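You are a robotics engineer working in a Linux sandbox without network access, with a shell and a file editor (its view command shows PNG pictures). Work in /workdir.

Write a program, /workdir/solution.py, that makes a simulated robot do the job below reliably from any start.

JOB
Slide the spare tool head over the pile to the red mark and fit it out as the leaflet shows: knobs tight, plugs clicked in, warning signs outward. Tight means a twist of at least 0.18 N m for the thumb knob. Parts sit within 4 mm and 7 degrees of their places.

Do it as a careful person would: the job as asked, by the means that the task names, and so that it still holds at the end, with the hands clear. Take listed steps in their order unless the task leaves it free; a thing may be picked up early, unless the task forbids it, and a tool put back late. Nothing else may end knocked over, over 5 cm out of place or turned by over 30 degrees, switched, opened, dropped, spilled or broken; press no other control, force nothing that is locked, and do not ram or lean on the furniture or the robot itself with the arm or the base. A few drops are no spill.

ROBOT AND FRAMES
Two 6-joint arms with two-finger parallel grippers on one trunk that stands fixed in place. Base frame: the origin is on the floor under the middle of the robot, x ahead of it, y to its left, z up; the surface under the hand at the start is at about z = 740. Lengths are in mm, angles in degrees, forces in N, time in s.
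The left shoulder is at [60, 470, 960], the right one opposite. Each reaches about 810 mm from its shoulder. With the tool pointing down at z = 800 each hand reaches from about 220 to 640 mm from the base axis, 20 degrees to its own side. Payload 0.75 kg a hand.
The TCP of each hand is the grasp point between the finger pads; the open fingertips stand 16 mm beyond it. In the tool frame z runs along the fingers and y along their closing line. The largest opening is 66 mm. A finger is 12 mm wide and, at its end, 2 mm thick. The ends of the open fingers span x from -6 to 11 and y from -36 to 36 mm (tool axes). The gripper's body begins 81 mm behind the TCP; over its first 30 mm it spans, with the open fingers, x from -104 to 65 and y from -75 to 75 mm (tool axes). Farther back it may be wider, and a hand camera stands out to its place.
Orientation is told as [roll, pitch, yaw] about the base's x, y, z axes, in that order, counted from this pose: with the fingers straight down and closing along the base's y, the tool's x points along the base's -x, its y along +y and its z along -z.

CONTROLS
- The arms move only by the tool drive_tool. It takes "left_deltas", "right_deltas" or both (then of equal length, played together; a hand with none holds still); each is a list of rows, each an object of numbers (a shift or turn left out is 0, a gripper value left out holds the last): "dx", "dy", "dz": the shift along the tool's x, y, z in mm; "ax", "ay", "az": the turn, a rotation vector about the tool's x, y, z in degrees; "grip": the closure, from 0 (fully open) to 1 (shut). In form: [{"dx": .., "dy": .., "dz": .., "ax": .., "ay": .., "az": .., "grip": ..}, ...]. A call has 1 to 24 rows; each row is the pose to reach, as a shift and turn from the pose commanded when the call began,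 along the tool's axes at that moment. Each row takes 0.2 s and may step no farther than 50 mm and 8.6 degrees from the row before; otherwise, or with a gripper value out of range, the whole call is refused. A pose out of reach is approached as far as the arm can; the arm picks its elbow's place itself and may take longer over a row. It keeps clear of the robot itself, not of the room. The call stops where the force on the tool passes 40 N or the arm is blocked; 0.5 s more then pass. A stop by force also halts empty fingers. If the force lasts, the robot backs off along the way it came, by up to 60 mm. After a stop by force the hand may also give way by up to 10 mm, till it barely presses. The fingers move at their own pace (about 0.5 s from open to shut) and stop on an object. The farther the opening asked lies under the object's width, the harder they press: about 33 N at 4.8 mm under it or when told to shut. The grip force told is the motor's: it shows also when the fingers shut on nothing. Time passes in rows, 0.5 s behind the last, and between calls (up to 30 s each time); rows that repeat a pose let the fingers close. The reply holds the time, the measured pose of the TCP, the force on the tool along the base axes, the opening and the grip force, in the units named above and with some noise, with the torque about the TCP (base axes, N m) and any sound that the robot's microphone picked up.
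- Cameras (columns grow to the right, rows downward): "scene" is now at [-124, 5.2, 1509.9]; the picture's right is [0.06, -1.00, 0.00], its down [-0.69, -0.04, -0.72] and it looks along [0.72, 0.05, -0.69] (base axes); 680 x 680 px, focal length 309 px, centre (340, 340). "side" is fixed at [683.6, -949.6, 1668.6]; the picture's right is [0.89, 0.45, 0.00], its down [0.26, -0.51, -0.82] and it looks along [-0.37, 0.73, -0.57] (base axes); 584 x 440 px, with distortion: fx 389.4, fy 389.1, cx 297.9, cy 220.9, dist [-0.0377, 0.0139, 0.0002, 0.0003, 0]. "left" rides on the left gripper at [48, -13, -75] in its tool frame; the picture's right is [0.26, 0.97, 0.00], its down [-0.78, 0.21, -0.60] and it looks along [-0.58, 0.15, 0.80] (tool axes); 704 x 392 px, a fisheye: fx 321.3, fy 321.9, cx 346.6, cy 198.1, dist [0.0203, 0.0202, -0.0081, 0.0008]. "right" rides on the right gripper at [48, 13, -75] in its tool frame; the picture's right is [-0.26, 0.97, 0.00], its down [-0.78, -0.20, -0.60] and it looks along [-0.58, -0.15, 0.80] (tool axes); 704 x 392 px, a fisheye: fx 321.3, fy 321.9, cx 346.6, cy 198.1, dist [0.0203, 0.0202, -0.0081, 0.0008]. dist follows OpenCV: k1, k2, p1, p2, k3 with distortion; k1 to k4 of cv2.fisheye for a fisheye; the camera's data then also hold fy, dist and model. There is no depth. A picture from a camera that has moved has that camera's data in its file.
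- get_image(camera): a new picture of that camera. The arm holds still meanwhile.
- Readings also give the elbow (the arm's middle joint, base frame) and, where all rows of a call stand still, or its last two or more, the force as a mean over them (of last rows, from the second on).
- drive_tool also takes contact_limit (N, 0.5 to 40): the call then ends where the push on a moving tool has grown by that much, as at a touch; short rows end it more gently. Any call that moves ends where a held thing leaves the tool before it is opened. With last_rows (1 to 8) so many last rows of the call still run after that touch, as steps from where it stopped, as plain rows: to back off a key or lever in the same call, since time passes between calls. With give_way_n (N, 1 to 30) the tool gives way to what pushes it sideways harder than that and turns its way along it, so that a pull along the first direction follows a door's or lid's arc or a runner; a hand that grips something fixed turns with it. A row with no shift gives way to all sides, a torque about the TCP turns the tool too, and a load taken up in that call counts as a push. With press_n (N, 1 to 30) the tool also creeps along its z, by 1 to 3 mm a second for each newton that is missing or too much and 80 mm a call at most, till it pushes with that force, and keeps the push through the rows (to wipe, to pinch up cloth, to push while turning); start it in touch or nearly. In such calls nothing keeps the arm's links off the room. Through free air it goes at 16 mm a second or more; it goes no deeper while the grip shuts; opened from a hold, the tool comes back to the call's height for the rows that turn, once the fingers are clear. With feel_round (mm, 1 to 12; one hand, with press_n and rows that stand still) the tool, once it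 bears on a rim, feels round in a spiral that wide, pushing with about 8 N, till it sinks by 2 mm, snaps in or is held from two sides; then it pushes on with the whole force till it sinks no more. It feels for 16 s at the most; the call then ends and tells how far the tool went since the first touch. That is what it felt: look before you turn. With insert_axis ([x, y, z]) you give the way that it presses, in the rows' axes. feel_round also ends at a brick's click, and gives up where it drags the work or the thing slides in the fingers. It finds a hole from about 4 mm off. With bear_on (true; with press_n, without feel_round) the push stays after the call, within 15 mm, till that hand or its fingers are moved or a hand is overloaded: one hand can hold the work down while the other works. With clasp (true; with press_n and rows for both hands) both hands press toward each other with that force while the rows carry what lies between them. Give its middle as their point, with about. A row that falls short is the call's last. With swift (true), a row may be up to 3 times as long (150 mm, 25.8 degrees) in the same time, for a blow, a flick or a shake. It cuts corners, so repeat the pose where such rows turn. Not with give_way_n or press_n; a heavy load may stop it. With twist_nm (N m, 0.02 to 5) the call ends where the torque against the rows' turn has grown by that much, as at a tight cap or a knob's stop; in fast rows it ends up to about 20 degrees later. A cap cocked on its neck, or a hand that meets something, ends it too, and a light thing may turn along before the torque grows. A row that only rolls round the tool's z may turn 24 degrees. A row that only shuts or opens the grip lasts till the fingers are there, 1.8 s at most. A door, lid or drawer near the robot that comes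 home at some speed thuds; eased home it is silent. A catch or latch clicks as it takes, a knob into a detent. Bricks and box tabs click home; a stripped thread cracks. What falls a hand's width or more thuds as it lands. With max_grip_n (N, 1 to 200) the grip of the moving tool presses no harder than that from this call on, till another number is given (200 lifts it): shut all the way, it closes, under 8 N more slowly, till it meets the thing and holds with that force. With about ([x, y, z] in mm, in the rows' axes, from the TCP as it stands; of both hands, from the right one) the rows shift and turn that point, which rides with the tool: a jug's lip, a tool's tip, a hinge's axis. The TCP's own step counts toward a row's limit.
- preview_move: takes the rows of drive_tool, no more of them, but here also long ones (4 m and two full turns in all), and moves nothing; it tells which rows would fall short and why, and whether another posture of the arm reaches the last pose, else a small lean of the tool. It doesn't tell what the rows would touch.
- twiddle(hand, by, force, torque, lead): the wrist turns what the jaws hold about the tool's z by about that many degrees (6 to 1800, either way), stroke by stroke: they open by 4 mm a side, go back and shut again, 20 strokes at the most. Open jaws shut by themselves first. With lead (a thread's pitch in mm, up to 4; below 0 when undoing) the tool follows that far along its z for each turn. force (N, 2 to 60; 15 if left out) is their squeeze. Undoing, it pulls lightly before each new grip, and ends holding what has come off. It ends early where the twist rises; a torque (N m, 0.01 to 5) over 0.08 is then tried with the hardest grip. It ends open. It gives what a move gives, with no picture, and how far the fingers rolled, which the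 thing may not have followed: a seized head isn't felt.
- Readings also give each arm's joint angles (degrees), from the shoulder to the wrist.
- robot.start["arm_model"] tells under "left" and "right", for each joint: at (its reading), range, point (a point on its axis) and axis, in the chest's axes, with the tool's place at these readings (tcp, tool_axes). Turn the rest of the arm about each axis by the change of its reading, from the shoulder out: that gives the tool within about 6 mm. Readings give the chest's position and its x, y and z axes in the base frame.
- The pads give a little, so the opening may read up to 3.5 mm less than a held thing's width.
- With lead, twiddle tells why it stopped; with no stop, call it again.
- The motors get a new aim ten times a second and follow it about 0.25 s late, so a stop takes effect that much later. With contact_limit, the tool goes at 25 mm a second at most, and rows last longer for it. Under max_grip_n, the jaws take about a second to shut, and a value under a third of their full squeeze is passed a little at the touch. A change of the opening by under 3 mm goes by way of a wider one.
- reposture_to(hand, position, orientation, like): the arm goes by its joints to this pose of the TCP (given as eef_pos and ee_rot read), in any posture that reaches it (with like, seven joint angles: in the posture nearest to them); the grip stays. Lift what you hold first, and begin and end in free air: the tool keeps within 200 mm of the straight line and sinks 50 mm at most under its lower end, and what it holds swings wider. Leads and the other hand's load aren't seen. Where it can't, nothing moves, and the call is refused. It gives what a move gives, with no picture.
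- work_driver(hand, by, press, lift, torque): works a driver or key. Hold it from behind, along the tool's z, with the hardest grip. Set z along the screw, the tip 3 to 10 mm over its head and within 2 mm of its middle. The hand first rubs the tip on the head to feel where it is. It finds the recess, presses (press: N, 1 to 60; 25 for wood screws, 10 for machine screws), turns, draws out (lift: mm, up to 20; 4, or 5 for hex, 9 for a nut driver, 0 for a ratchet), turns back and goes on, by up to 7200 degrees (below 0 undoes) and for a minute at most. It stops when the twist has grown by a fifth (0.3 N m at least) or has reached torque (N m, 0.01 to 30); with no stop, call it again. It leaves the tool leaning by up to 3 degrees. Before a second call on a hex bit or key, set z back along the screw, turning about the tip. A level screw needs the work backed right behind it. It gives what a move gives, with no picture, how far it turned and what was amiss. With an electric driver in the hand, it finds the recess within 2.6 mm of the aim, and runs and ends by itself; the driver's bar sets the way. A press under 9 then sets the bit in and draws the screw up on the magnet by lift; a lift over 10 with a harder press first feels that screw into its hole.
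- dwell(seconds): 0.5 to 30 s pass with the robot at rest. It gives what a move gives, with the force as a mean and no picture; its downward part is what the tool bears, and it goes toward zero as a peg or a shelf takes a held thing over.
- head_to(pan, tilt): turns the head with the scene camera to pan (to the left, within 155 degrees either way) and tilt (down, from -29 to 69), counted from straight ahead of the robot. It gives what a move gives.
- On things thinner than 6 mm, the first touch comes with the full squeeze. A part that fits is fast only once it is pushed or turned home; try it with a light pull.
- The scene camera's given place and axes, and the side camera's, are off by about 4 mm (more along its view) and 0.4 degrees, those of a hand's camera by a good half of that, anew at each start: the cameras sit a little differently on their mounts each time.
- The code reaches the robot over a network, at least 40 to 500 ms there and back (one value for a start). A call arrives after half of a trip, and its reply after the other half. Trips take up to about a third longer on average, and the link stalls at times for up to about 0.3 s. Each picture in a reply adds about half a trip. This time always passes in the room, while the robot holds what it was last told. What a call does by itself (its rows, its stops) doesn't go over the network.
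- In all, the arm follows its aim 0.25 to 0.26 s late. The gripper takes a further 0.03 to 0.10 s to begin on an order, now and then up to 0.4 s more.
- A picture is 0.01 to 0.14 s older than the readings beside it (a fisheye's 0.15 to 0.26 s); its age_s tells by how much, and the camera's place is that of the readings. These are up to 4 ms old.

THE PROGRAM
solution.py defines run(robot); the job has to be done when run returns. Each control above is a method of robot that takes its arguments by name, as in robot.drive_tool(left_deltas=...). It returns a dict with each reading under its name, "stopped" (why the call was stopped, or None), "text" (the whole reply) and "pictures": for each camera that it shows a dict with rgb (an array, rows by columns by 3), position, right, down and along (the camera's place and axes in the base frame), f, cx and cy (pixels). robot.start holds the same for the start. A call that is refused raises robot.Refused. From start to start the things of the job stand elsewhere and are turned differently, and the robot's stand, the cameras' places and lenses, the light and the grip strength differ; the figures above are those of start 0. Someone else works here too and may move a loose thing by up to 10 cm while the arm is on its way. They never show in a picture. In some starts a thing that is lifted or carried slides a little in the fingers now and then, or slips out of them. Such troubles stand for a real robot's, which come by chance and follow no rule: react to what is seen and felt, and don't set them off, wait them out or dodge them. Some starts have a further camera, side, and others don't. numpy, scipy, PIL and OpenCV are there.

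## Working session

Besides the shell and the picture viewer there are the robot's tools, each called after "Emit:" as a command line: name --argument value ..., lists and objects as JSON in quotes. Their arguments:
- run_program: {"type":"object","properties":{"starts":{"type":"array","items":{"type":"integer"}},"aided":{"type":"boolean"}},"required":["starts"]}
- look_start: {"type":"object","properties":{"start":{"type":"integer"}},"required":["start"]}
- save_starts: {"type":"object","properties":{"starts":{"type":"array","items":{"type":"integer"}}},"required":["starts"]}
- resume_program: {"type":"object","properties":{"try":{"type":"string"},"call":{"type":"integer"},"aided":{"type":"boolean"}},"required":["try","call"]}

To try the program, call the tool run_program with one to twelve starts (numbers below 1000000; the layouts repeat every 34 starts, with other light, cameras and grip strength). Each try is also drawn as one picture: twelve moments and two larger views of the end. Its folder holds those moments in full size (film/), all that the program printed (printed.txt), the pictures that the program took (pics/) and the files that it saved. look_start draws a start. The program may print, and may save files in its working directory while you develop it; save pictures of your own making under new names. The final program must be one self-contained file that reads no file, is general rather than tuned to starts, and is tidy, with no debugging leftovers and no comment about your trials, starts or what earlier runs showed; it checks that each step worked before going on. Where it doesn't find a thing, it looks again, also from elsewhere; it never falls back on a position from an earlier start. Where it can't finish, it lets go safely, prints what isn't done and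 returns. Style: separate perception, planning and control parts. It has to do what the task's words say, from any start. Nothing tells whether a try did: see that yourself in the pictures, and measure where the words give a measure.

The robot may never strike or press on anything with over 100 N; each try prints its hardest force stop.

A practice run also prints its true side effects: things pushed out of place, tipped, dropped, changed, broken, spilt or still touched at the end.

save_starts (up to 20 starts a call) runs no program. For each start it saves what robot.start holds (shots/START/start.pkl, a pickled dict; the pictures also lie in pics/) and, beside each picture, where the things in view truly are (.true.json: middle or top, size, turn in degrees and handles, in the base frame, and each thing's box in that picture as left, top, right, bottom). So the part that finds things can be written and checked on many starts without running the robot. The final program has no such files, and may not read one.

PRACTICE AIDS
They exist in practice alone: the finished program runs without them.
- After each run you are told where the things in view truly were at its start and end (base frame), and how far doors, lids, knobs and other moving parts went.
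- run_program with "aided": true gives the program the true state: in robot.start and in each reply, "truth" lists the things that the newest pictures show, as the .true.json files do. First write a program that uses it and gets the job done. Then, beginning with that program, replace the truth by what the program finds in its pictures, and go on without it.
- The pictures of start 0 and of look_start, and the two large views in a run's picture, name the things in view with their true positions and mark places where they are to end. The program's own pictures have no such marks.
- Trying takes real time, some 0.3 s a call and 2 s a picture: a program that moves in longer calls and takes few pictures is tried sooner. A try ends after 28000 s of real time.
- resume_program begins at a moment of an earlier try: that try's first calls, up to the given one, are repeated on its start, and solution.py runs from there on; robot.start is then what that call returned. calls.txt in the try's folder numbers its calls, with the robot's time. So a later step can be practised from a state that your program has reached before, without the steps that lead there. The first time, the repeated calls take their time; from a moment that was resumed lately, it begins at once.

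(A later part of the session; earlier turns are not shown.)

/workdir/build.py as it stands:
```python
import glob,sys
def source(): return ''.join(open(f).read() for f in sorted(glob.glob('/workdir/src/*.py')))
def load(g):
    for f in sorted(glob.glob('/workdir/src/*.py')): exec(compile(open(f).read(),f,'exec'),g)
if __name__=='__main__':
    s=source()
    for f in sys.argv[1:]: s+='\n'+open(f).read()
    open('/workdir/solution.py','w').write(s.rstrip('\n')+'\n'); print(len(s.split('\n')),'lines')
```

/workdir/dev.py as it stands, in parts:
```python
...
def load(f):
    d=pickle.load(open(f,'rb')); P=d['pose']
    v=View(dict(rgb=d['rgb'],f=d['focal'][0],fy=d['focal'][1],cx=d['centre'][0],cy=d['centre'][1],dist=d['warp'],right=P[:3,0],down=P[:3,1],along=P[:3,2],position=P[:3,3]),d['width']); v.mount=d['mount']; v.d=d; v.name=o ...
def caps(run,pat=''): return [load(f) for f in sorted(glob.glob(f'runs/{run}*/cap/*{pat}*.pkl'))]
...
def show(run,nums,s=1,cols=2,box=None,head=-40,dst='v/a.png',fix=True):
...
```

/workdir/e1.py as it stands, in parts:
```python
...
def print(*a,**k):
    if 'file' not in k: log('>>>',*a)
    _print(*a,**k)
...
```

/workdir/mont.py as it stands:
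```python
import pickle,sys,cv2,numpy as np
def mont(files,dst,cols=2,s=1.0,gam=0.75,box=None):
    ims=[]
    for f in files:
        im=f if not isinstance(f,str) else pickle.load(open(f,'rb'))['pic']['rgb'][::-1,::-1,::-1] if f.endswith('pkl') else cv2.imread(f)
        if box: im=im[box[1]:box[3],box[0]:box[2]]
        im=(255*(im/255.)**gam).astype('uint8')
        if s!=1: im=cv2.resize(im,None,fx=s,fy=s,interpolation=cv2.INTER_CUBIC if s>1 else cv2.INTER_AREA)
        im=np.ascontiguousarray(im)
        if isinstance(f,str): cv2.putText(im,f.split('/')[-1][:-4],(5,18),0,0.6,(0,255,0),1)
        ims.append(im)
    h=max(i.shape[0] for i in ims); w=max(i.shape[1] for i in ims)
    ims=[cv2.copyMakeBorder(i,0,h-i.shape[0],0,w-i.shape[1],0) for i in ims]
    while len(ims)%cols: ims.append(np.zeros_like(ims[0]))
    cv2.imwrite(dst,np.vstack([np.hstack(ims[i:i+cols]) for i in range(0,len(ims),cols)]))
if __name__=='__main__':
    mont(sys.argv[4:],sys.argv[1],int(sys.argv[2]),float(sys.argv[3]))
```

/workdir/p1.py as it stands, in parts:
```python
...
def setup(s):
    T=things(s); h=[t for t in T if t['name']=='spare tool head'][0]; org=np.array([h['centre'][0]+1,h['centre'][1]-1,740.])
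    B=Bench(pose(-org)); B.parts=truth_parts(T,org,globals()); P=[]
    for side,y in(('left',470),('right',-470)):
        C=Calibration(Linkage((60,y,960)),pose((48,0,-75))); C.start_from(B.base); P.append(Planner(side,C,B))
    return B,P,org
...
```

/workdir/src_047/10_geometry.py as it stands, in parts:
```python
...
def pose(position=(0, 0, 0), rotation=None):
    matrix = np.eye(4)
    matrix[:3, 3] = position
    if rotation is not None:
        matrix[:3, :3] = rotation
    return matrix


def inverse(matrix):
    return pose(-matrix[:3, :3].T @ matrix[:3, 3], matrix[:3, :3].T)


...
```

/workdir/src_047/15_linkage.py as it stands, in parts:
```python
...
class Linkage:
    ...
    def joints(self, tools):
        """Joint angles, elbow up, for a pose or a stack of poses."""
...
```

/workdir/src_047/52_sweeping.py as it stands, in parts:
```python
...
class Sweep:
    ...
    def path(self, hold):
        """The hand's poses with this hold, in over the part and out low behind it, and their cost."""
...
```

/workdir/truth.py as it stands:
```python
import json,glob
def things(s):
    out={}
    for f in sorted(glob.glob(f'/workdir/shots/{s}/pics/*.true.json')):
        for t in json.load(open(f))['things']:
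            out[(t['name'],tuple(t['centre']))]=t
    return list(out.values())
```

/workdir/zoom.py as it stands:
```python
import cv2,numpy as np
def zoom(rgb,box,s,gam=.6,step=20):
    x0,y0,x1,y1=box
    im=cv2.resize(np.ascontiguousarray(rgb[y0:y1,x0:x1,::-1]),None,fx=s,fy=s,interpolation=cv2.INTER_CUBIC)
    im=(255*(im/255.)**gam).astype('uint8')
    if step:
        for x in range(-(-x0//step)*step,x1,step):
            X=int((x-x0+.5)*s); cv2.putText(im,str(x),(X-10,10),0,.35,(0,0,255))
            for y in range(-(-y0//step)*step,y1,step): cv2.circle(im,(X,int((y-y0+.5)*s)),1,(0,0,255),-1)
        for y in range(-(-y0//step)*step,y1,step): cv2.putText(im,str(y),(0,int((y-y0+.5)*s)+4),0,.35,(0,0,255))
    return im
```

Emit:
run_program --starts '[0,4,7,11,12,19]' --aided true

```text
start 0: the program ran to its end; ended at 1395 s after 868 calls; force stops 0; side effects: none; picture: runs/047_start0/film.png
truly, at the start (base frame, mm): lifting sucker middle [757.0, 316.0, 777.0], turned -130.0 degrees; forwarding sucker middle [457.0, 593.0, 777.0], turned -115.0 degrees; sheet separator middle [640.0, -42.0, 774.0], turned 159.0 degrees; rear guide middle [495.0, -190.0, 777.0], turned -90.0 degrees; lifting sucker middle [618.0, 409.0, 777.0], turned 89.0 degrees; forwarding sucker middle [429.0, 327.0, 777.0], turned -104.0 degrees; sheet separator middle [332.0, -364.0, 774.0], turned 14.0 degrees; rear guide middle [495.0, -280.0, 777.0], turned -90.0 degrees; sucker guard middle [565.0, -235.0, 764.0], turned -90.0 degrees; blower nozzle middle [340.0, 171.0, 763.0], turned -76.0 degrees; thumb knob middle [672.0, -200.0, 754.0], turned -36.0 degrees; blower nozzle middle [648.0, 225.0, 763.0], turned 153.0 degrees; thumb knob middle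 [322.0, -118.0, 754.0], turned 168.0 degrees; vacuum valve middle [353.0, 83.0, 761.0], turned 22.0 degrees; spare tool head middle [489.0, 121.0, 836.0], slid to 0.0 (shut 0.0, open 40.0)
truly, at the end (base frame, mm): lifting sucker middle [481.0, 55.0, 829.0], turned -123.0 degrees; forwarding sucker middle [481.0, 5.0, 829.0], turned -163.0 degrees; sheet separator middle [414.0, 166.0, 809.0], turned -90.0 degrees; rear guide middle [473.0, -44.0, 825.0], turned -89.0 degrees; lifting sucker middle [479.0, 105.0, 829.0], turned 59.0 degrees; forwarding sucker middle [481.0, 155.0, 829.0], turned -123.0 degrees; sheet separator middle [413.0, -7.0, 809.0], turned -90.0 degrees; rear guide middle [475.0, 202.0, 825.0], turned -90.0 degrees; sucker guard middle [454.0, 79.0, 864.0], turned -90.0 degrees; blower nozzle middle [432.0, 102.0, 839.0], turned -108.0 degrees; thumb knob middle [432.0, -6.0, 858.0], turned -36.0 degrees; blower nozzle middle [432.0, 58.0, 840.0], turned 169.0 degrees; thumb knob middle [432.0, 166.0, 858.0], turned 174.0 degrees; vacuum valve middle [536.0, 50.0, 853.0], turned -28.0 degrees
truly, parts that move: spare tool head slides from 0 (shut) to 40 (open) mm: 0 at the start, 0 to 40.6 on the way, 40.1 at the end
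The head stands at the mark and is fitted out.

start 4: the program ran to its end; ended at 1493 s after 1035 calls; force stops 0; side effects: none; picture: runs/047_start4/film.png
truly, at the start (base frame, mm): lifting sucker middle [325.0, 169.0, 777.0], turned 121.0 degrees; forwarding sucker middle [659.0, 39.0, 777.0], turned 74.0 degrees; sheet separator middle [422.0, -469.0, 774.0], turned 170.0 degrees; rear guide middle [545.0, -340.0, 777.0], turned -90.0 degrees; lifting sucker middle [366.0, 325.0, 777.0], turned 28.0 degrees; forwarding sucker middle [670.0, 148.0, 777.0], turned -146.0 degrees; sheet separator middle [450.0, -267.0, 774.0], turned -22.0 degrees; rear guide middle [545.0, -430.0, 777.0], turned -90.0 degrees; sucker guard middle [615.0, -385.0, 764.0], turned -90.0 degrees; blower nozzle middle [376.0, 122.0, 763.0], turned 40.0 degrees; thumb knob middle [516.0, -578.0, 754.0], turned -115.0 degrees; blower nozzle middle [401.0, 161.0, 763.0], turned 145.0 degrees; thumb knob middle [379.0, -306.0, 754.0], turned 89.0 degrees; vacuum valve middle [450.0, 179.0, 761.0], turned 6.0 degrees; spare tool head middle [539.0, -29.0, 836.0], slid to 0.0 (shut 0.0, open 40.0)
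truly, at the end (base frame, mm): lifting sucker middle [529.0, -95.0, 829.0], turned 95.0 degrees; forwarding sucker middle [532.0, -144.0, 829.0], turned -36.0 degrees; sheet separator middle [463.0, 16.0, 809.0], turned -90.0 degrees; rear guide middle [525.0, 53.0, 825.0], turned -90.0 degrees; lifting sucker middle [531.0, -47.0, 829.0], turned -62.0 degrees; forwarding sucker middle [533.0, 4.0, 829.0], turned -166.0 degrees; sheet separator middle [463.0, -157.0, 809.0], turned -90.0 degrees; rear guide middle [525.0, -192.0, 825.0], turned -90.0 degrees; sucker guard middle [503.0, -70.0, 864.0], turned -90.0 degrees; blower nozzle middle [482.0, -92.0, 840.0], turned 27.0 degrees; thumb knob middle [482.0, 16.0, 858.0], turned -132.0 degrees; blower nozzle middle [482.0, -48.0, 839.0], turned 87.0 degrees; thumb knob middle [482.0, -156.0, 858.0], turned 74.0 degrees; vacuum valve middle [586.0, -100.0, 854.0], turned 6.0 degrees
truly, parts that move: spare tool head slides from 0 (shut) to 40 (open) mm: 0 at the start, 0 to 41.5 on the way, 40 at the end
The head stands at the mark and is fitted out.

start 7: the program ran to its end; ended at 630 s after 180 calls; force stops 0; side effects: none; picture: runs/047_start7/film.png
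truly, at the start (base frame, mm): lifting sucker middle [489.0, 215.0, 777.0], turned -39.0 degrees; forwarding sucker middle [696.0, 164.0, 777.0], turned 0.0 degrees; sheet separator middle [680.0, -130.0, 774.0], turned 73.0 degrees; rear guide middle [545.0, -290.0, 777.0], turned -90.0 degrees; lifting sucker middle [655.0, 328.0, 777.0], turned -130.0 degrees; forwarding sucker middle [388.0, 65.0, 777.0], turned 170.0 degrees; sheet separator middle [477.0, -479.0, 774.0], turned 169.0 degrees; rear guide middle [545.0, -380.0, 777.0], turned -90.0 degrees; sucker guard middle [615.0, -335.0, 764.0], turned -90.0 degrees; blower nozzle middle [663.0, 425.0, 763.0], turned -41.0 degrees; thumb knob middle [699.0, -195.0, 754.0], turned 16.0 degrees; blower nozzle middle [441.0, 96.0, 763.0], turned 53.0 degrees; thumb knob middle [471.0, -272.0, 754.0], turned 70.0 degrees; vacuum valve middle [390.0, 378.0, 761.0], turned -33.0 degrees; spare tool head middle [539.0, 21.0, 836.0], slid to 0.0 (shut 0.0, open 40.0)
truly, at the end (base frame, mm): lifting sucker middle [489.0, 215.0, 777.0], turned -39.0 degrees; forwarding sucker middle [696.0, 164.0, 777.0], turned 0.0 degrees; sheet separator middle [680.0, -130.0, 774.0], turned 73.0 degrees; rear guide middle [545.0, -290.0, 777.0], turned -90.0 degrees; lifting sucker middle [655.0, 328.0, 777.0], turned -130.0 degrees; forwarding sucker middle [388.0, 65.0, 777.0], turned 170.0 degrees; sheet separator middle [465.0, -107.0, 809.0], turned -90.0 degrees; rear guide middle [545.0, -380.0, 777.0], turned -90.0 degrees; sucker guard middle [615.0, -335.0, 764.0], turned -90.0 degrees; blower nozzle middle [663.0, 425.0, 763.0], turned -41.0 degrees; thumb knob middle [385.0, -324.0, 754.0], turned 156.0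 degrees; blower nozzle middle [441.0, 96.0, 763.0], turned 53.0 degrees; thumb knob middle [471.0, -272.0, 754.0], turned 70.0 degrees; vacuum valve middle [390.0, 378.0, 761.0], turned -33.0 degrees; spare tool head middle [539.0, -19.0, 836.0], slid to 40.1 (shut 0.0, open 40.0)
truly, parts that move: spare tool head slides from 0 (shut) to 40 (open) mm: 0 at the start, 0 to 40.1 on the way, 40.1 at the end
Trying again: the right hand was stopped on its way.
Trying again: the right hand was stopped on its way.
Trying again: the right hand was stopped on its way.
Trying again: the right hand was stopped on its way.
Trying again: the right hand was stopped on its way.
Trying again: the right hand was stopped on its way.
Trying again: the right hand was stopped on its way.
Trying again: the right hand was stopped on its way.
Trying again: the right hand was stopped on its way.
Trying again: the right hand was stopped on its way.
Trying again: the right hand was stopped on its way.
Trying again: the right hand was stopped on its way.
Trying again: the right hand was stopped on its way.
Trying again: the right hand was stopped on its way.
Trying again: the right hand was stopped on its way.
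Trying again: the right hand was stopped on its way.
Trying again: the right hand was stopped on its way.
Trying again: the right hand was stopped on its way.
Trying again: the right hand was stopped on its way.
Trying again: the right hand was stopped on its way.
Trying again: the right hand was stopped on its way.
Trying again: the right hand was stopped on its way.
Trying again: the right hand was stopped on its way.
Trying again: the right hand was stopped on its way.
Trying again: the right hand was stopped on its way.
Stopped: the right hand was stopped on its way.
Not done: 1 x sheet separator not fitted; 2 x thumb knob not fitted; 2 x lifting sucker not fitted; 2 x forwarding sucker not fitted; 1 x vacuum valve not fitted; 2 x blower nozzle not fitted; 1 x sucker guard not fitted; 2 x rear guide not fitted.

start 11: the program ran to its end; ended at 1748 s after 1059 calls; force stops 0; side effects: none; picture: runs/047_start11/film.png
truly, at the start (base frame, mm): lifting sucker middle [434.0, 166.0, 777.0], turned -51.0 degrees; forwarding sucker middle [421.0, 265.0, 777.0], turned 34.0 degrees; sheet separator middle [418.0, 2.0, 774.0], turned -51.0 degrees; rear guide middle [595.0, -240.0, 777.0], turned -90.0 degrees; lifting sucker middle [739.0, 266.0, 777.0], turned 140.0 degrees; forwarding sucker middle [622.0, 498.0, 777.0], turned -127.0 degrees; sheet separator middle [452.0, -328.0, 774.0], turned -72.0 degrees; rear guide middle [595.0, -330.0, 777.0], turned -90.0 degrees; sucker guard middle [665.0, -285.0, 764.0], turned -90.0 degrees; blower nozzle middle [750.0, 507.0, 763.0], turned -124.0 degrees; thumb knob middle [474.0, -189.0, 754.0], turned -96.0 degrees; blower nozzle middle [730.0, 169.0, 763.0], turned 168.0 degrees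; thumb knob middle [545.0, -348.0, 754.0], turned -160.0 degrees; vacuum valve middle [587.0, 263.0, 761.0], turned -146.0 degrees; spare tool head middle [589.0, 71.0, 836.0], slid to 0.0 (shut 0.0, open 40.0)
truly, at the end (base frame, mm): lifting sucker middle [579.0, 56.0, 829.0], turned 20.0 degrees; forwarding sucker middle [583.0, -42.0, 829.0], turned -5.0 degrees; sheet separator middle [514.0, 116.0, 809.0], turned -90.0 degrees; rear guide middle [595.0, -240.0, 777.0], turned -90.0 degrees; lifting sucker middle [579.0, 8.0, 829.0], turned 161.0 degrees; forwarding sucker middle [583.0, 104.0, 829.0], turned -167.0 degrees; sheet separator middle [514.0, -56.0, 809.0], turned -90.0 degrees; rear guide middle [595.0, -330.0, 777.0], turned -90.0 degrees; sucker guard middle [417.0, -87.0, 742.0], turned 45.0 degrees; blower nozzle middle [532.0, 9.0, 840.0], turned -163.0 degrees; thumb knob middle [532.0, -55.0, 858.0], turned -162.0 degrees; blower nozzle middle [709.0, 500.0, 748.0], turned -178.0 degrees; thumb knob middle [532.0, 117.0, 858.0], turned -144.0 degrees; vacuum valve middle [636.0, 1.0, 854.0], turned -86.0 degrees
truly, parts that move: spare tool head slides from 0 (shut) to 40 (open) mm: 0 at the start, 0 to 40.3 on the way, 38.8 at the end
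Trying again: the thumb knob is not where it was.
Not done: 1 x blower nozzle not fitted; 1 x sucker guard not fitted; 2 x rear guide not fitted.

start 12: the program ran to its end; ended at 113 s after 57 calls; force stops 0; side effects: none; picture: runs/047_start12/film.png
truly, at the start (base frame, mm): lifting sucker middle [407.0, 382.0, 777.0], turned 27.0 degrees; forwarding sucker middle [713.0, 109.0, 777.0], turned 45.0 degrees; rear guide middle [595.0, -240.0, 777.0], turned -90.0 degrees; lifting sucker middle [532.0, 486.0, 777.0], turned -18.0 degrees; forwarding sucker middle [387.0, -25.0, 777.0], turned -13.0 degrees; sheet separator middle [413.0, -278.0, 774.0], turned -61.0 degrees; rear guide middle [595.0, -330.0, 777.0], turned -90.0 degrees; sucker guard middle [665.0, -285.0, 764.0], turned -90.0 degrees; blower nozzle middle [450.0, 524.0, 763.0], turned -61.0 degrees; thumb knob middle [449.0, -440.0, 754.0], turned 36.0 degrees; blower nozzle middle [421.0, 298.0, 763.0], turned -128.0 degrees; thumb knob middle [430.0, -110.0, 754.0], turned -173.0 degrees; vacuum valve middle [740.0, 262.0, 761.0], turned -15.0 degrees; spare tool head middle [589.0, 71.0, 836.0], slid to 0.0 (shut 0.0, open 40.0)
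truly, at the end (base frame, mm): lifting sucker middle [407.0, 382.0, 777.0], turned 27.0 degrees; forwarding sucker middle [713.0, 109.0, 777.0], turned 45.0 degrees; sheet separator middle [657.0, -468.0, 774.0], turned -137.0 degrees; rear guide middle [595.0, -240.0, 777.0], turned -90.0 degrees; lifting sucker middle [532.0, 486.0, 777.0], turned -18.0 degrees; forwarding sucker middle [387.0, -25.0, 777.0], turned -13.0 degrees; sheet separator middle [413.0, -278.0, 774.0], turned -61.0 degrees; rear guide middle [595.0, -330.0, 777.0], turned -90.0 degrees; sucker guard middle [665.0, -285.0, 764.0], turned -90.0 degrees; blower nozzle middle [450.0, 524.0, 763.0], turned -61.0 degrees; thumb knob middle [449.0, -440.0, 754.0], turned 36.0 degrees; blower nozzle middle [421.0, 298.0, 763.0], turned -128.0 degrees; thumb knob middle [430.0, -110.0, 754.0], turned -173.0 degrees; vacuum valve middle [740.0, 262.0, 761.0], turned -15.0 degrees
truly, parts that move: spare tool head slides from 0 (shut) to 40 (open) mm: 0 at the start, 0 to 0 on the way, 0 at the end
Stopped: the right hand was stopped on its way.
Not done: the head is not at the mark; 2 x sheet separator not fitted; 2 x thumb knob not fitted; 2 x lifting sucker not fitted; 2 x forwarding sucker not fitted; 1 x vacuum valve not fitted; 2 x blower nozzle not fitted; 1 x sucker guard not fitted; 2 x rear guide not fitted.

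start 19: the program ran to its end; ended at 1504 s after 789 calls; force stops 0; side effects: none; picture: runs/047_start19/film.png
truly, at the start (base frame, mm): lifting sucker middle [335.0, -117.0, 777.0], turned 171.0 degrees; forwarding sucker middle [501.0, 128.0, 777.0], turned -165.0 degrees; sheet separator middle [621.0, -290.0, 774.0], turned 33.0 degrees; rear guide middle [495.0, -390.0, 777.0], turned -90.0 degrees; lifting sucker middle [291.0, 129.0, 777.0], turned -151.0 degrees; forwarding sucker middle [667.0, 134.0, 777.0], turned 47.0 degrees; sheet separator middle [368.0, -393.0, 774.0], turned -172.0 degrees; rear guide middle [495.0, -480.0, 777.0], turned -90.0 degrees; sucker guard middle [565.0, -435.0, 764.0], turned -90.0 degrees; blower nozzle middle [591.0, 368.0, 763.0], turned 117.0 degrees; thumb knob middle [354.0, -267.0, 754.0], turned 179.0 degrees; blower nozzle middle [281.0, 322.0, 763.0], turned 96.0 degrees; thumb knob middle [457.0, -606.0, 754.0], turned 148.0 degrees; vacuum valve middle [290.0, 230.0, 761.0], turned 141.0 degrees; spare tool head middle [489.0, -79.0, 836.0], slid to 0.0 (shut 0.0, open 40.0)
truly, at the end (base frame, mm): lifting sucker middle [479.0, -96.0, 829.0], turned -169.0 degrees; forwarding sucker middle [482.0, -193.0, 829.0], turned 156.0 degrees; sheet separator middle [413.0, -34.0, 809.0], turned -90.0 degrees; rear guide middle [474.0, -242.0, 825.0], turned -90.0 degrees; lifting sucker middle [480.0, -143.0, 829.0], turned 169.0 degrees; forwarding sucker middle [483.0, -45.0, 829.0], turned 27.0 degrees; sheet separator middle [413.0, -206.0, 809.0], turned -90.0 degrees; rear guide middle [474.0, 3.0, 825.0], turned 90.0 degrees; sucker guard middle [454.0, -119.0, 864.0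], turned -90.0 degrees; blower nozzle middle [432.0, -98.0, 839.0], turned 173.0 degrees; thumb knob middle [432.0, -34.0, 858.0], turned 156.0 degrees; blower nozzle middle [432.0, -142.0, 840.0], turned -14.0 degrees; thumb knob middle [432.0, -206.0, 858.0], turned -172.0 degrees; vacuum valve middle [536.0, -150.0, 854.0], turned 160.0 degrees
truly, parts that move: spare tool head slides from 0 (shut) to 40 (open) mm: 0 at the start, 0 to 41.3 on the way, 39.9 at the end
Trying again: the forwarding sucker was missed by the fingers.
The head stands at the mark and is fitted out.
```

```bash
cd /workdir; cat src/60_arm.py; echo; tail -12 runs/047_start12/log.txt | cut -c1-300; grep -n '!' runs/047_start7/log.txt | head -12 | cut -c1-300
```

```text
# =============================================================================
# Control: one arm
# =============================================================================

class Arm:
    """Moves one arm in the fixture's frame, allowing for the sag and play of its joints.

    A joint rests while its aim lies within its play of a certain lead over it, and is
    dragged along beyond that. Within the play it creeps slowly toward the middle.
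    """

    SAG = vec(0, 2.65, 0.8, 0, 1.5, 0)                  # degrees per metre of lever
    PLAY, PLAY_BY_LEVER = vec(0.15, 0.1, 0.52, 0.12, 0.28, 0.2), vec(0, 1.8, 0, 0, 0, 0)
    CREEP = vec(0.07, 0.02, 0.11, 0.04, 0.11, 0.07)     # share of the way to the middle, per second
    STIFFNESS = vec(100, 280, 500, 20, 55, 20)          # N m per radian

    def __init__(self, robot, side):
        self.robot, self.side = robot, side
        self.outward = outward(side)
        self.linkage = Linkage(vec(*robot.start["chest position"]) + robot.start["arm_model"][side]["point"][1])
        self._note(robot.start)
        camera = View(robot.start["pictures"][side]).read_pose
        mount = pose((47.6, -12.8 * self.outward, -75), self.read_tool[:3, :3].T @ camera[:3, :3])
        self.camera_offset = camera[:3, 3] - apply(self.read_tool, mount[:3, 3])
        self.calibration = Calibration(self.linkage, mount)
        self.command = self.read_tool       # the pose that the robot was last told, in its base frame
        self.bias = np.zeros(6)             # what the last moves added to the joints' leads
        self.drift = np.eye(4)              # what the last picture added to the calibration
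        self.adrift = True                  # whether the command is known only roughly, as after a stop
        self.closure = 0.0
        self.clicked = False                # whether a click was heard since this was last reset

    # -- readings ----------------------------------------------------------------

    def _note(self, reading):
        self.reading = reading
        self.joints, self.read_at = self.linkage.joints(self.read_tool), time.process_time()

    def read(self, name):
        return self.reading[f"{self.side}_{name}"]

    @property
    def read_tool(self):
        axes = Rotation.from_euler("xyz", self.read("ee_rot"), degrees=True).as_matrix() @ DOWNWARD
        return pose(self.read("eef_pos"), axes)

    @property
    def tool(self):
        return self.drift @ self.calibration.tool(self.joints)

    @property
    def width(self):
        return self.read("width")

    @property
    def twist(self):
        """The torque that the hand gives about its own axis, in N m."""
        return -float(self.read("moment") @ self.read_tool[:3, 2])

    def picture(self):
        """A view from the hand's camera, posed by the calibration."""
        view = View(self.robot.get_image(camera=self.side)["pictures"][self.side], self.width)
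        flange = shifted(view.read_pose, -self.camera_offset) @ inverse(self.calibration.read_mount)
        self.joints, self.read_at = self.linkage.joints(flange), time.process_time()
        view.pose = self.drift @ self.calibration.camera(self.joints)
        view.mount = self.calibration.seen_mount
        return view

    # -- the joints' sag and play ------------------------------------------------

    def _slack(self, joints, force=0 * UP):
        """How far each joint's aim leads it at rest under a force, and its play about that."""
        levers = self.linkage.jacobian(joints)[:3] * np.degrees(0.001)
        give = np.degrees(force @ levers / self.STIFFNESS)
        return self.SAG * levers[2] + give, self.PLAY - self.PLAY_BY_LEVER * levers[2]

    def _aim(self, joints, sense=0.0, force=0 * UP):
        """The command under which the joints, moving in this sense, come to rest here."""
        lead, play = self._slack(joints, force)
        return self.linkage.tool(joints + lead + play * sense)

    def _learn_bias(self, before, commands):
        """A joint that the last row dragged along shows where the edge of its play is."""
        lead, play = self._slack(self.joints)
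        middles = self.linkage.joints(np.array(commands)) - lead - self.bias
        for middle in middles:
            before = before.clip(middle - play, middle + play)
        miss, strain = before - self.joints, middles[-1] - self.joints
        if np.abs(miss).max() < 1.0:
            gain = 0.2 * miss * (np.abs(middles[-1] - before) > 0.99 * play)
            self.bias = (self.bias + gain.clip(strain - play, strain + play)).clip(-0.5, 0.5)

    def _joints_for(self, tools):
        return self.calibration.joints(inverse(self.drift) @ np.array(tools))

    # -- commands ----------------------------------------------------------------

    def drive(self, aims, **options):
        """Run through the commands, a row or more for each. False if the robot stopped short."""
        poses, last, before = [], self.command, self.joints
        longest = 3 if options.get("swift") else 1
        for aim in aims:
            step = twist_between(last, aim)
            count = 1 + int(max(norm(step[:3]) / 49, norm(step[3:]) / 8.5) / longest)
            poses += [blend(last, aim, (i + 1) / count) for i in range(count)]
            last = aim
        while poses:
            count = 8 if longest > 1 and norm(twist_between(self.command, poses[:8][-1])[3:]) > 100 else 24
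            steps = [inverse(self.command) @ p for p in poses[:count]]
            rows = [dict(zip(("dx", "dy", "dz", "ax", "ay", "az", "grip"),
                             map(float, np.r_[step[:3, 3], turn_vector(step), self.closure])))
                    for step in steps]
            self._note(self.robot.drive_tool(**{f"{self.side}_deltas": rows}, **options))
            self.clicked |= any(line.startswith("heard") and ("snap" in line or "click" in line)
                                for line in self.reading["text"].splitlines())
            if self.reading["stopped"] or "out of reach" in self.reading["text"]:
                self.command, self.adrift = self.read_tool, True
                return False
            self.command, poses = poses[:count][-1], poses[count:]
        self._learn_bias(before, aims)
        return True

    def anchor(self, tool):
        """Go to a pose by the joints; from then on the command is known."""
        self.command, self.adrift = self._aim(self._joints_for(tool)), False
        angles = Rotation.from_matrix(self.command[:3, :3] @ DOWNWARD).as_euler("xyz", degrees=True)
        try:
            self._note(self.robot.reposture_to(hand=self.side, position=self.command[:3, 3].tolist(),
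                                               orientation=angles.tolist(), like=self.read("joint angles")))
        except self.robot.Refused:
            self.command, self.adrift = self.read_tool, True

    def travel(self, tools, force=0 * UP, swift=False, pace=45.0):
        """Pass through the poses, joint by joint, bearing down with a force."""
        aims, last = [], self.joints
        for joints in self._joints_for(tools):
            change = joints - last
            sweep = self.linkage.jacobian(last + change / 2) @ change
            count = 1 + int(max(norm(sweep[:3]) / pace, norm(sweep[3:]) / (22 if swift else 8.3)))
            sense = (change / 0.1).clip(-1, 1)
            aims += [self._aim(last + change * (i + 1) / count, sense, force) for i in range(count)]
            last = joints
        return self.drive(aims + aims[-1:], swift=swift)

    def line(self, goal, pace=12.0):
        """Go to a pose in a straight line."""
        start = self.tool
        count = 1 + int(norm(goal[:3, 3] - start[:3, 3]) / pace)
        return self.travel([blend(start, goal, (i + 1) / count) for i in range(count)])

    def glide(self, shift, point=PINCH, pace=8.0):
        """Shift a point of the tool in a straight line, and leave the commanded turn as it is.

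        This is the arm's steadiest motion. The rows are found by trying them on the
        model of the joints.
        """
        command, joints, start = self.command, self.joints, apply(self.tool, point)
        lead, play = self._slack(joints)
        strain = self.linkage.joints(command) - lead - self.bias - joints
        joints = joints + strain.clip(-play, play) * self.CREEP * min(4.0, time.process_time() - self.read_at + 0.4)
        swing, heeded = self.linkage.jacobian(joints)[:3, 0], np.eye(3)
        if abs(shift @ unit(swing)) < 0.35:     # the waist is left in the middle of its play
            command, heeded = shifted(command, -strain[0] * swing), heeded - np.outer(unit(swing), unit(swing))
        aims, count = [], 1 + int(norm(shift) / pace)
        for i in range(count):
            for _ in range(60):
                middle = self.linkage.joints(command) - lead - self.bias
                rest = (joints + (middle - joints) * self.CREEP / count).clip(middle - play, middle + play)
                reached = apply(self.drift @ self.calibration.tool(rest), point)
                miss = heeded @ (start + shift * (i + 1) / count - reached)
                if norm(miss) < 0.08 or self.linkage.stretch(command) > self.linkage.FULL_STRETCH:
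                    break
                command = shifted(command, 0.45 * miss @ self.calibration.stand[:3, :3])
            aims.append(command)
            joints = rest
        if not self.drive(aims):
            raise Trouble(f"the {self.side} hand was stopped")

    def settle(self, goal, point, slack, tries=3):
        """Glide till a point of the tool is within slack (along x, y and z) of the goal."""
        for _ in range(tries):
            miss = goal - apply(self.tool, point)
            if norm(miss / slack) <= 1:
                return
            self.glide(miss, point)

    def press(self, force, rows=3):
        """Bear on what the tool touches with about this force; 0 takes all strain off the joints."""
        sense = np.sign(force @ self.linkage.jacobian(self.joints)[:3])
        aim = self._aim(self.joints, sense, force)
        return self.drive([blend(self.command, aim, min(1.0, (i + 1) / 2)) for i in range(rows)])

    def touch_down(self, force):
        """Creep down till the tool bears on something with about this force."""
        for _ in range(6):
            height = self.tool[2, 3]
            self.press(-force * UP)
            if self.tool[2, 3] > height - 0.8:
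                return

    def set_opening(self, width, squeeze=None):
        """Open or shut the fingers where the hand stands."""
        closure, self.closure = self.closure, float(np.clip(1 - width / OPENING, 0, 1))
        if squeeze:
            self.drive([self.command] * 2, max_grip_n=squeeze)
        elif closure != self.closure:
            self.drive([self.command] * 2)

located left 6.2 [-588.9 -68.7 -738.7]
cal left [0.71, 0.69, 0.73, 0.7, 0.72, 0.69] [0.0 -0.0 -0.2 -0.2 0.5 0.1]
cal right [0.69, 0.73, 0.69, 0.7, 0.76, 0.71] [0.0 0.1 0.2 -2.4 0.3 0.4]
   ! right 103.3 ['right hand out of reach, approached as far as the arm can: row 3 (row 3: joint 6 at its end (1 is at the shoulder); short by 7.0 mm and 3.0 degrees)']
>>> Stopped: the right hand was stopped on its way.
>>> Not done: the head is not at the mark; 2 x sheet separator not fitted; 2 x thumb knob not fitted; 2 x lifting sucker not fitted; 2 x forwarding sucker not fitted; 1 x vacuum valve not fitted; 2 x blower nozzle not fitted; 1 x sucker guard not fitted; 2 x rear guide not fitted.
real time 74 robot 112.6 MB 247 cpu 8
32:   ! right 243.9 ['right hand out of reach, approached as far as the arm can: row 8 (row 8: joint 5 at its end (1 is at the shoulder); short by 6.0 mm and 3.0 degrees)']
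34:   ! right 244.8 ['right hand out of reach, approached as far as the arm can: row 1 (row 1: joint 5 at its end (1 is at the shoulder); short by 12.0 mm and 1.0 degrees)']
39:   ! right 270.9 ['right hand out of reach, approached as far as the arm can: row 4 (row 4: joint 5 at its end (1 is at the shoulder); short by 35.0 mm and 0.0 degrees)']
42:   ! right 283.9 ['right hand out of reach, approached as far as the arm can: row 1 (row 1: joint 5 at its end (1 is at the shoulder); short by 40.0 mm and 1.0 degrees)']
45:   ! right 299.3 ['right hand out of reach, approached as far as the arm can: row 1 (row 1: joint 5 at its end (1 is at the shoulder); short by 39.0 mm and 1.0 degrees)']
48:   ! right 315.3 ['right hand out of reach, approached as far as the arm can: row 1 (row 1: joint 5 at its end (1 is at the shoulder); short by 39.0 mm and 1.0 degrees)']
51:   ! right 330.7 ['right hand out of reach, approached as far as the arm can: row 1 (row 1: joint 5 at its end (1 is at the shoulder); short by 38.0 mm and 1.0 degrees)']
54:   ! right 345.5 ['right hand out of reach, approached as far as the arm can: row 1 (row 1: joint 5 at its end (1 is at the shoulder); short by 37.0 mm and 1.0 degrees)']
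57:   ! right 360.8 ['right hand out of reach, approached as far as the arm can: row 1 (row 1: joint 5 at its end (1 is at the shoulder); short by 38.0 mm and 1.0 degrees)']
60:   ! right 376.0 ['right hand out of reach, approached as far as the arm can: row 1 (row 1: joint 5 at its end (1 is at the shoulder); short by 39.0 mm and 1.0 degrees)']
63:   ! right 391.7 ['right hand out of reach, approached as far as the arm can: row 1 (row 1: joint 5 at its end (1 is at the shoulder); short by 36.0 mm and 1.0 degrees)']
66:   ! right 407.2 ['right hand out of reach, approached as far as the arm can: row 1 (row 1: joint 5 at its end (1 is at the shoulder); short by 36.0 mm and 1.0 degrees)']
```

```bash
cd /workdir && cat src/15_linkage.py; sed -n 20,36p runs/047_start7/log.txt | cut -c1-220; tail -3 runs/047_start12/calls.txt | cut -c1-1500; python - <<'E'
import pickle
s=pickle.load(open('/workdir/shots/0/start.pkl','rb'))
print(s['arm_model']['right']['range'])
E
```

```text
DOWNWARD = np.diag([-1.0, 1.0, -1.0])       # the tool's axes at roll, pitch and yaw 0


def leaning(azimuth, lean):
    """Tool axes with the fingers pointing down and, by lean, toward an azimuth."""
    return rot_z(azimuth) @ rot_y(-lean) @ DOWNWARD


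class Linkage:
    """One arm's joints: waist, shoulder, elbow, forearm roll, wrist pitch, wrist roll."""

    UPPER, FORE, HAND = vec(59.55, 0, 300), 300.0, 199.8
    AXES = np.eye(3)[[2, 1, 1, 2, 1, 2]]
    FULL_STRETCH = 605.4    # from the shoulder to the wrist
    STRETCH = 602.0         # the most that is planned for

    def __init__(self, shoulder):
        self.shoulder = np.array(shoulder, float)

    def frames(self, joints):
        """The frame of each joint, and last that of the tool."""
        links = [0 * UP, self.UPPER, 0 * UP, self.FORE * UP, 0 * UP, self.HAND * UP]
        chain = [pose(self.shoulder)]
        for axis, angle, link in zip(self.AXES, joints, links):
            chain.append(chain[-1] @ pose(rotation=turn(axis * angle)) @ pose(link))
        return chain

    def tool(self, joints):
        return self.frames(joints)[-1]

    def jacobian(self, joints):
        """Twist of the tool per degree of each joint."""
        *frames, tool = self.frames(joints)
        axes = np.array([f[:3, :3] @ axis for f, axis in zip(frames, self.AXES)])
        levers = tool[:3, 3] - np.array([f[:3, 3] for f in frames])
        return np.c_[np.radians(np.cross(axes, levers)), axes].T

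    def wrist(self, tools):
        """The wrist's place as seen from the shoulder; takes stacks of poses too."""
        return tools[..., :3, 3] - self.HAND * tools[..., :3, 2] - self.shoulder

    def stretch(self, tools):
        return np.linalg.norm(self.wrist(tools), axis=-1)

    def joints(self, tools):
        """Joint angles, elbow up, for a pose or a stack of poses."""
        x, y, z = np.moveaxis(self.wrist(tools), -1, 0)
        a, b, c = norm(self.UPPER), self.FORE, self.stretch(tools)
        crank = np.arctan2(self.UPPER[0], self.UPPER[2])
        waist = np.arctan2(y, x)
        rise = np.arccos(np.clip((a * a + c * c - b * b) / (2 * a * c), -1, 1))
        shoulder = np.arctan2(np.hypot(x, y), z) - rise - crank
        elbow = np.arccos(np.clip((c * c - a * a - b * b) / (2 * a * b), -1, 1)) + crank
        forearm = Rotation.from_euler("ZY", np.stack([waist, shoulder + elbow], -1)).as_matrix()
        m = np.swapaxes(forearm, -1, -2) @ tools[..., :3, :3]
        return np.degrees(np.stack([
            waist, shoulder, elbow, np.arctan2(m[..., 1, 2], m[..., 0, 2]),
            np.arccos(m[..., 2, 2].clip(-1, 1)), np.arctan2(m[..., 2, 1], -m[..., 2, 0])], -1))

    def strain(self, tools, most=1.0):
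        """How awkward the poses are: 0 when easy, inf out of reach or near a joint's end."""
        _, shoulder, elbow, *wrist = np.moveaxis(self.joints(tools), -1, 0)
        roll, pitch, spin = np.abs(wrist)
        stretch = (self.stretch(tools) - 545) / (self.STRETCH - 545)
        loads = np.array([stretch, stretch, stretch, (shoulder - 55) / 13, (elbow - 135) / 17, (roll - 50) / 55,
                          (32 - pitch) / 18, (pitch - 105) / 17, (spin - 110) / 58])
        return np.where(loads.max(0) <= most, (loads.clip(0) ** 2).sum(0) + (roll + spin) / 200, np.inf)

    def pulled_in(self, tool, spare):
        """The pose, drawn level toward the shoulder as far as the reach demands."""
        wrist = self.wrist(tool)
        room = np.sqrt((self.STRETCH - spare) ** 2 - wrist[2] ** 2)
        level = wrist * (1, 1, 0)
        return shifted(tool, -unit(level) * max(0.0, norm(level) - room))
   [32] seated ss [2.1 -0.7 1.4 -0.1 -2.7 -0.1] z 36.1 0.8 205 cam 0.74
== tk F right 1 g 23 44/-84 40/40 cost 10.4 t 196.5
   [33] pre [-0.0 0.6 0.0 0.0 0.0 0.0] 0.66 139 cam (0.5, 75)
   [34] pre [-0.0 -0.3 0.0 0.0 0.0 -0.0] 0.6 131 cam None
   squeeze 5 31.7
   squeeze 8 31.7
   squeeze 12 31.7
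   squeeze 18 31.5
   grip right 31.2 28.2 [-1.7, 0.6, -0.6]
   [35] held [0.1 -0.4 9.4 0.5 -0.8 -0.0] 0.45 128 cam None w 31.2
   [36] held [2.6 0.0 -2.0 0.2 -0.5 -0.0] 0.57 121 cam None w 31.2
   [37] held [-5.6 0.1 11.7 -0.2 3.0 0.1] 0.45 109 cam None w 31.2
   ! right 243.9 ['right hand out of reach, approached as far as the arm can: row 8 (row 8: joint 5 at its end (1 is at the shoulder); short by 6.0 mm and 3.0 degrees)']
>>> Trying again: the right hand was stopped on its way.
   ! right 244.8 ['right hand out of reach, approached as far as the arm can: row 1 (row 1: joint 5 at its end (1 is at the shoulder); short by 12.0 mm and 1.0 degrees)']
   [38] held [-0.3 0.0 0.3 -0.3 0.3 -0.1] 0.53 121 cam 0.78 w 31.2
== tk F right 1 g 23 held 40/40 cost 0.1 t 244.8
55 104.2 s reposture_to
56 109.8 s drive_tool
57 112.6 s drive_tool
[[-175.0, 175.0], [-104.0, 70.0], [0.0, 0.0], [2.0, 178.0], [-175.0, 175.0], [-105.0, 126.0], [-175.0, 175.0]]
```

```bash
cd /workdir && cat dev.py | head -40; python - <<'E'
from dev import *
show('047_start7',[34,35,36,37,38,39])
E
```

```text
import build,pickle,os,sys,time,glob,json
build.load(globals())
from zoom import zoom
from mont import mont
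np.set_printoptions(suppress=True,precision=2,linewidth=170)
R0=np.diag([-1.,1,-1])
def cap(f):
    d=pickle.load(open(f,'rb')); v=View(d['pic']); v.state=d['state']; v.side=d['side']; v.truth=d.get('truth'); v.width=v.state[v.side+'_width']
    v.rtool=pose(v.state[v.side+'_eef_pos'],Rotation.from_euler('xyz',v.state[v.side+'_ee_rot'],degrees=True).as_matrix()@R0)
    v.mount=inverse(v.rtool)@v.read_pose; v.name=os.path.basename(f)[:-4]
    return v
def overlay(v,sets,box=(0,0,704,392),s=2,gam=.7,flip=True,step=0):
    box=[int(b) for b in box]; box=[max(box[0],0),max(box[1],0),min(box[2],704),min(box[3],392)]
    im=zoom(v.rgb,box,s,gam,step)
    for P,c in zip(sets,[(0,255,0),(255,0,255),(0,0,255),(255,255,0),(0,255,255)]*9):
        for u in (v.project(P) if P.shape[-1]==3 else P): cv2.circle(im,tuple(((u-box[:2]+.5)*s*16-8).astype(int)),int(12 if s<3 else 16 if s<5 else 28),c,-1,cv2.LINE_AA,4)
    return np.ascontiguousarray(im[::-1,::-1]) if flip else im
def around(v,P,m=15):
    u=v.project(P); return (*(u.min(0)-m),*(u.max(0)+m))
def sheet(ims,dst='v/a.png',cols=2): mont(ims,dst,cols,1,1)
def load(f):
    d=pickle.load(open(f,'rb')); P=d['pose']
    v=View(dict(rgb=d['rgb'],f=d['focal'][0],fy=d['focal'][1],cx=d['centre'][0],cy=d['centre'][1],dist=d['warp'],right=P[:3,0],down=P[:3,1],along=P[:3,2],position=P[:3,3]),d['width']); v.mount=d['mount']; v.d=d; v.name=os.path.basename(f)[:-4]; return v
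def caps(run,pat=''): return [load(f) for f in sorted(glob.glob(f'runs/{run}*/cap/*{pat}*.pkl'))]
BYNAME={k.name:k for k in KINDS}
def show(run,nums,s=1,cols=2,box=None,head=-40,dst='v/a.png',fix=True):
    ims=[]
    for v in caps(run):
        if int(v.name[:3]) not in nums: continue
        sets=[np.zeros((0,3))]*2
        th=[(BYNAME[v.d['kind']].body,v.d['where'])] if 'kind' in v.d else []
        if fix: sets=[visible_edges(v,[(HEAD,pose((0,head,0)))],v.fingers()+th)[0],visible_edges(v,[(FRAME,np.eye(4)),(RACKS,np.eye(4))],v.fingers()+th+[(HEAD,pose((0,head,0)))])[0]]
        if th: sets.append(visible_edges(v,th,v.fingers())[0])
        im=overlay(v,sets,box or (0,0,704,392),s=s); cv2.putText(im,v.name,(5,18),0,.6,(0,255,255),2); ims.append(im)
    sheet(ims,dst,cols)
```

View /workdir/v/a.png

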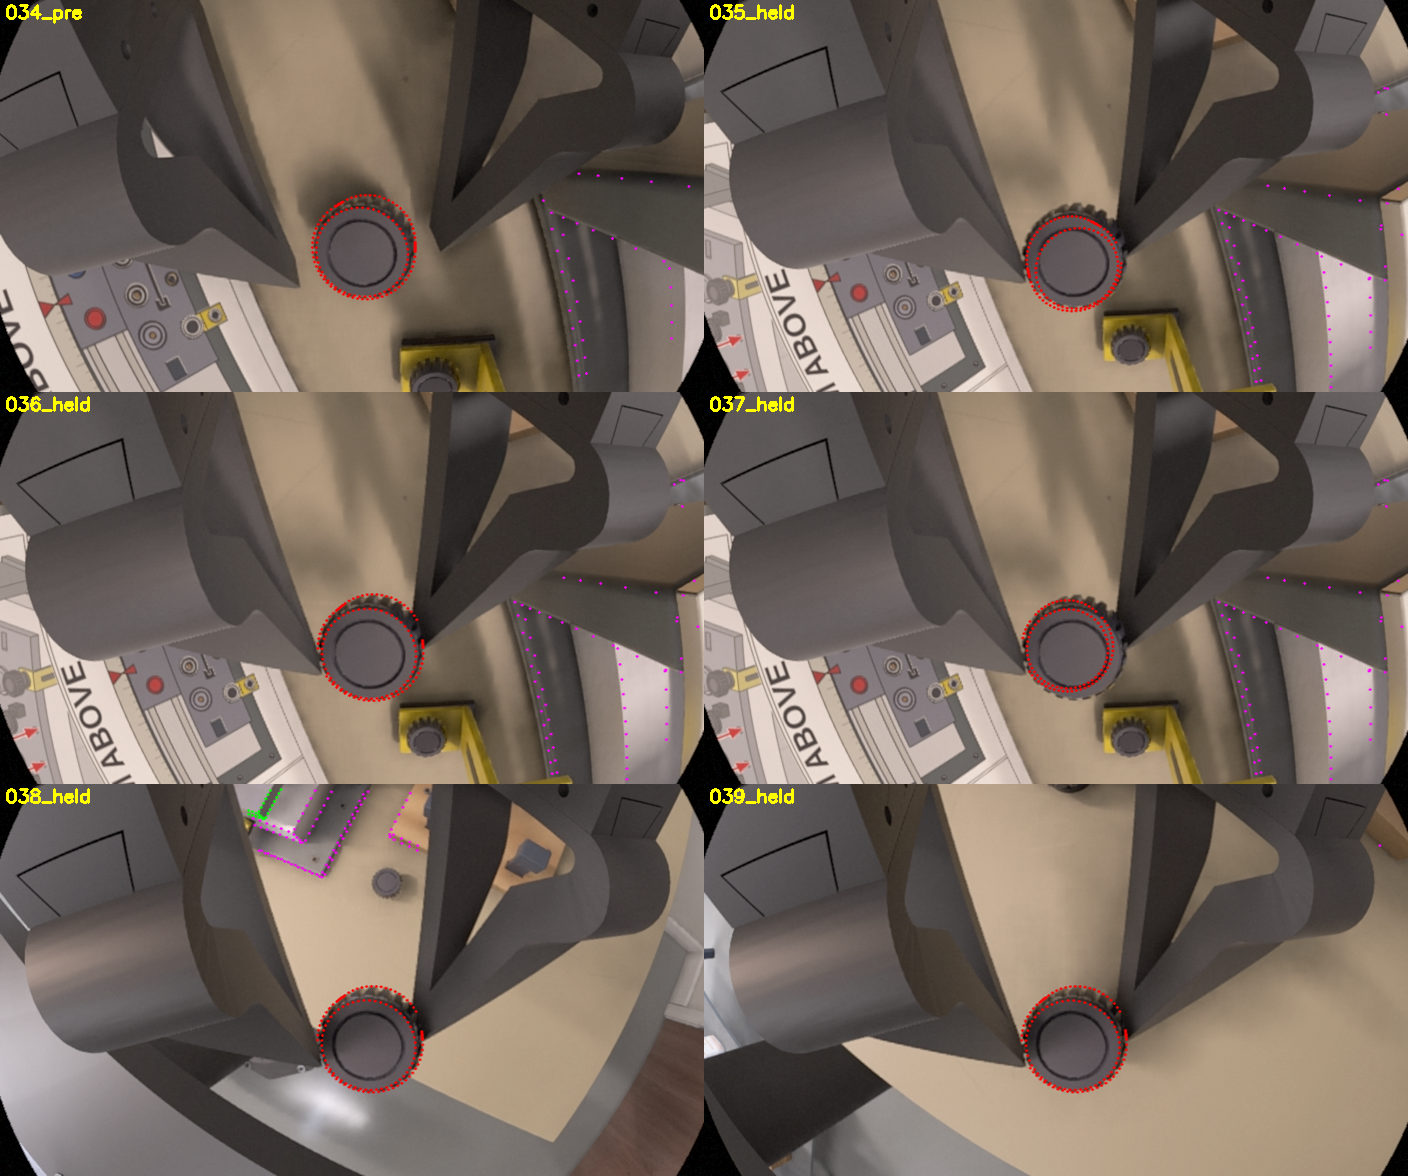

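```bash
cd /workdir && cat p1.py | head -30; cat > /tmp/q.py <<'E'
import sys; sys.path.insert(0,'/workdir')
from dev import *
from p1 import setup
B,P,org=setup(7); pl=P[1]
for v in caps('047_start7'):
    n=int(v.name[:3])
    if 33<=n<=42:
        T=v.pose@inverse(v.mount); print(n,T[:3,3],pl.calibration.joints(T))
E
python /tmp/q.py; sed -n 85,112p runs/047_start7/calls.txt
```

```text
from dev import *
from truth import things
from tw import truth_parts
from lay import ab
def setup(s):
    T=things(s); h=[t for t in T if t['name']=='spare tool head'][0]; org=np.array([h['centre'][0]+1,h['centre'][1]-1,740.])
    B=Bench(pose(-org)); B.parts=truth_parts(T,org,globals()); P=[]
    for side,y in(('left',470),('right',-470)):
        C=Calibration(Linkage((60,y,960)),pose((48,0,-75))); C.start_from(B.base); P.append(Planner(side,C,B))
    return B,P,org
def d(st): return f"{angle_between(st.tool[:3,2],-UP):.0f}/{heading(-st.tool[:2,0]):.0f}"
if __name__=='__main__':
  for s in map(int,sys.argv[1:]):
    B,P,org=setup(s); B.head=pose((0,-40,0)); t0=time.time(); out=[]
    for k in KINDS:
        while B.loose(k) and B.free_seats(k):
            r=plan_step(P,k)
            if not r: p=B.loose(k)[0]; n=B.free_seats(k)[0]; out.append(f"{ab[k.name]}{n}:FAIL{p.pose[:2,3].round()}")
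            else:
                p,n,ts=r; out.append(f"{ab[k.name]}{n}:"+'+'.join(f"{t.side[0]}{t.cost:.0f}({d(t.take)}>{d(t.put)})" if t.cost>4 else t.side[0] for t in ts))
            p.pose=B.seat(k,n); p.seat=n
    print(s,org[:2],f'{time.time()-t0:.0f}s',' '.join(out),flush=True)
33 [ 135.38 -249.74   58.35] [12.81 57.28 58.39 48.35 40.94 74.41]
34 [ 153.83 -222.2    27.07] [15.07 67.63 43.44 43.72 42.77 81.92]
35 [ 152.64 -225.11   60.62] [14.69 64.64 42.21 40.28 47.9  86.59]
36 [ 152.64 -225.11   60.62] [14.69 64.64 42.21 40.28 47.9  86.59]
37 [ 152.64 -225.11   60.62] [14.69 64.64 42.21 40.28 47.9  86.59]
38 [-137.98 -334.04  244.91] [ 22.53  33.22  65.71   4.49 123.55 -21.12]
39 [-144.45 -337.9    35.74] [ 22.66  50.86  77.02   3.19  96.21 -25.5 ]
85 178.5 s get_image
86 184.4 s drive_tool
87 184.6 s get_image
88 186.1 s drive_tool
89 187.0 s drive_tool
90 187.9 s drive_tool
91 188.0 s get_image
92 189.1 s drive_tool
93 189.9 s drive_tool
94 190.8 s drive_tool
95 192.1 s drive_tool
96 192.3 s get_image
97 193.6 s drive_tool
98 194.8 s drive_tool
99 196.5 s drive_tool
100 196.7 s get_image
101 214.9 s drive_tool
102 219.9 s drive_tool
103 220.0 s get_image
104 221.9 s drive_tool
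105 222.1 s get_image
106 223.1 s drive_tool
107 224.0 s drive_tool
108 224.8 s drive_tool
109 226.9 s drive_tool
110 227.8 s drive_tool
111 228.9 s drive_tool
112 229.9 s drive_tool
```

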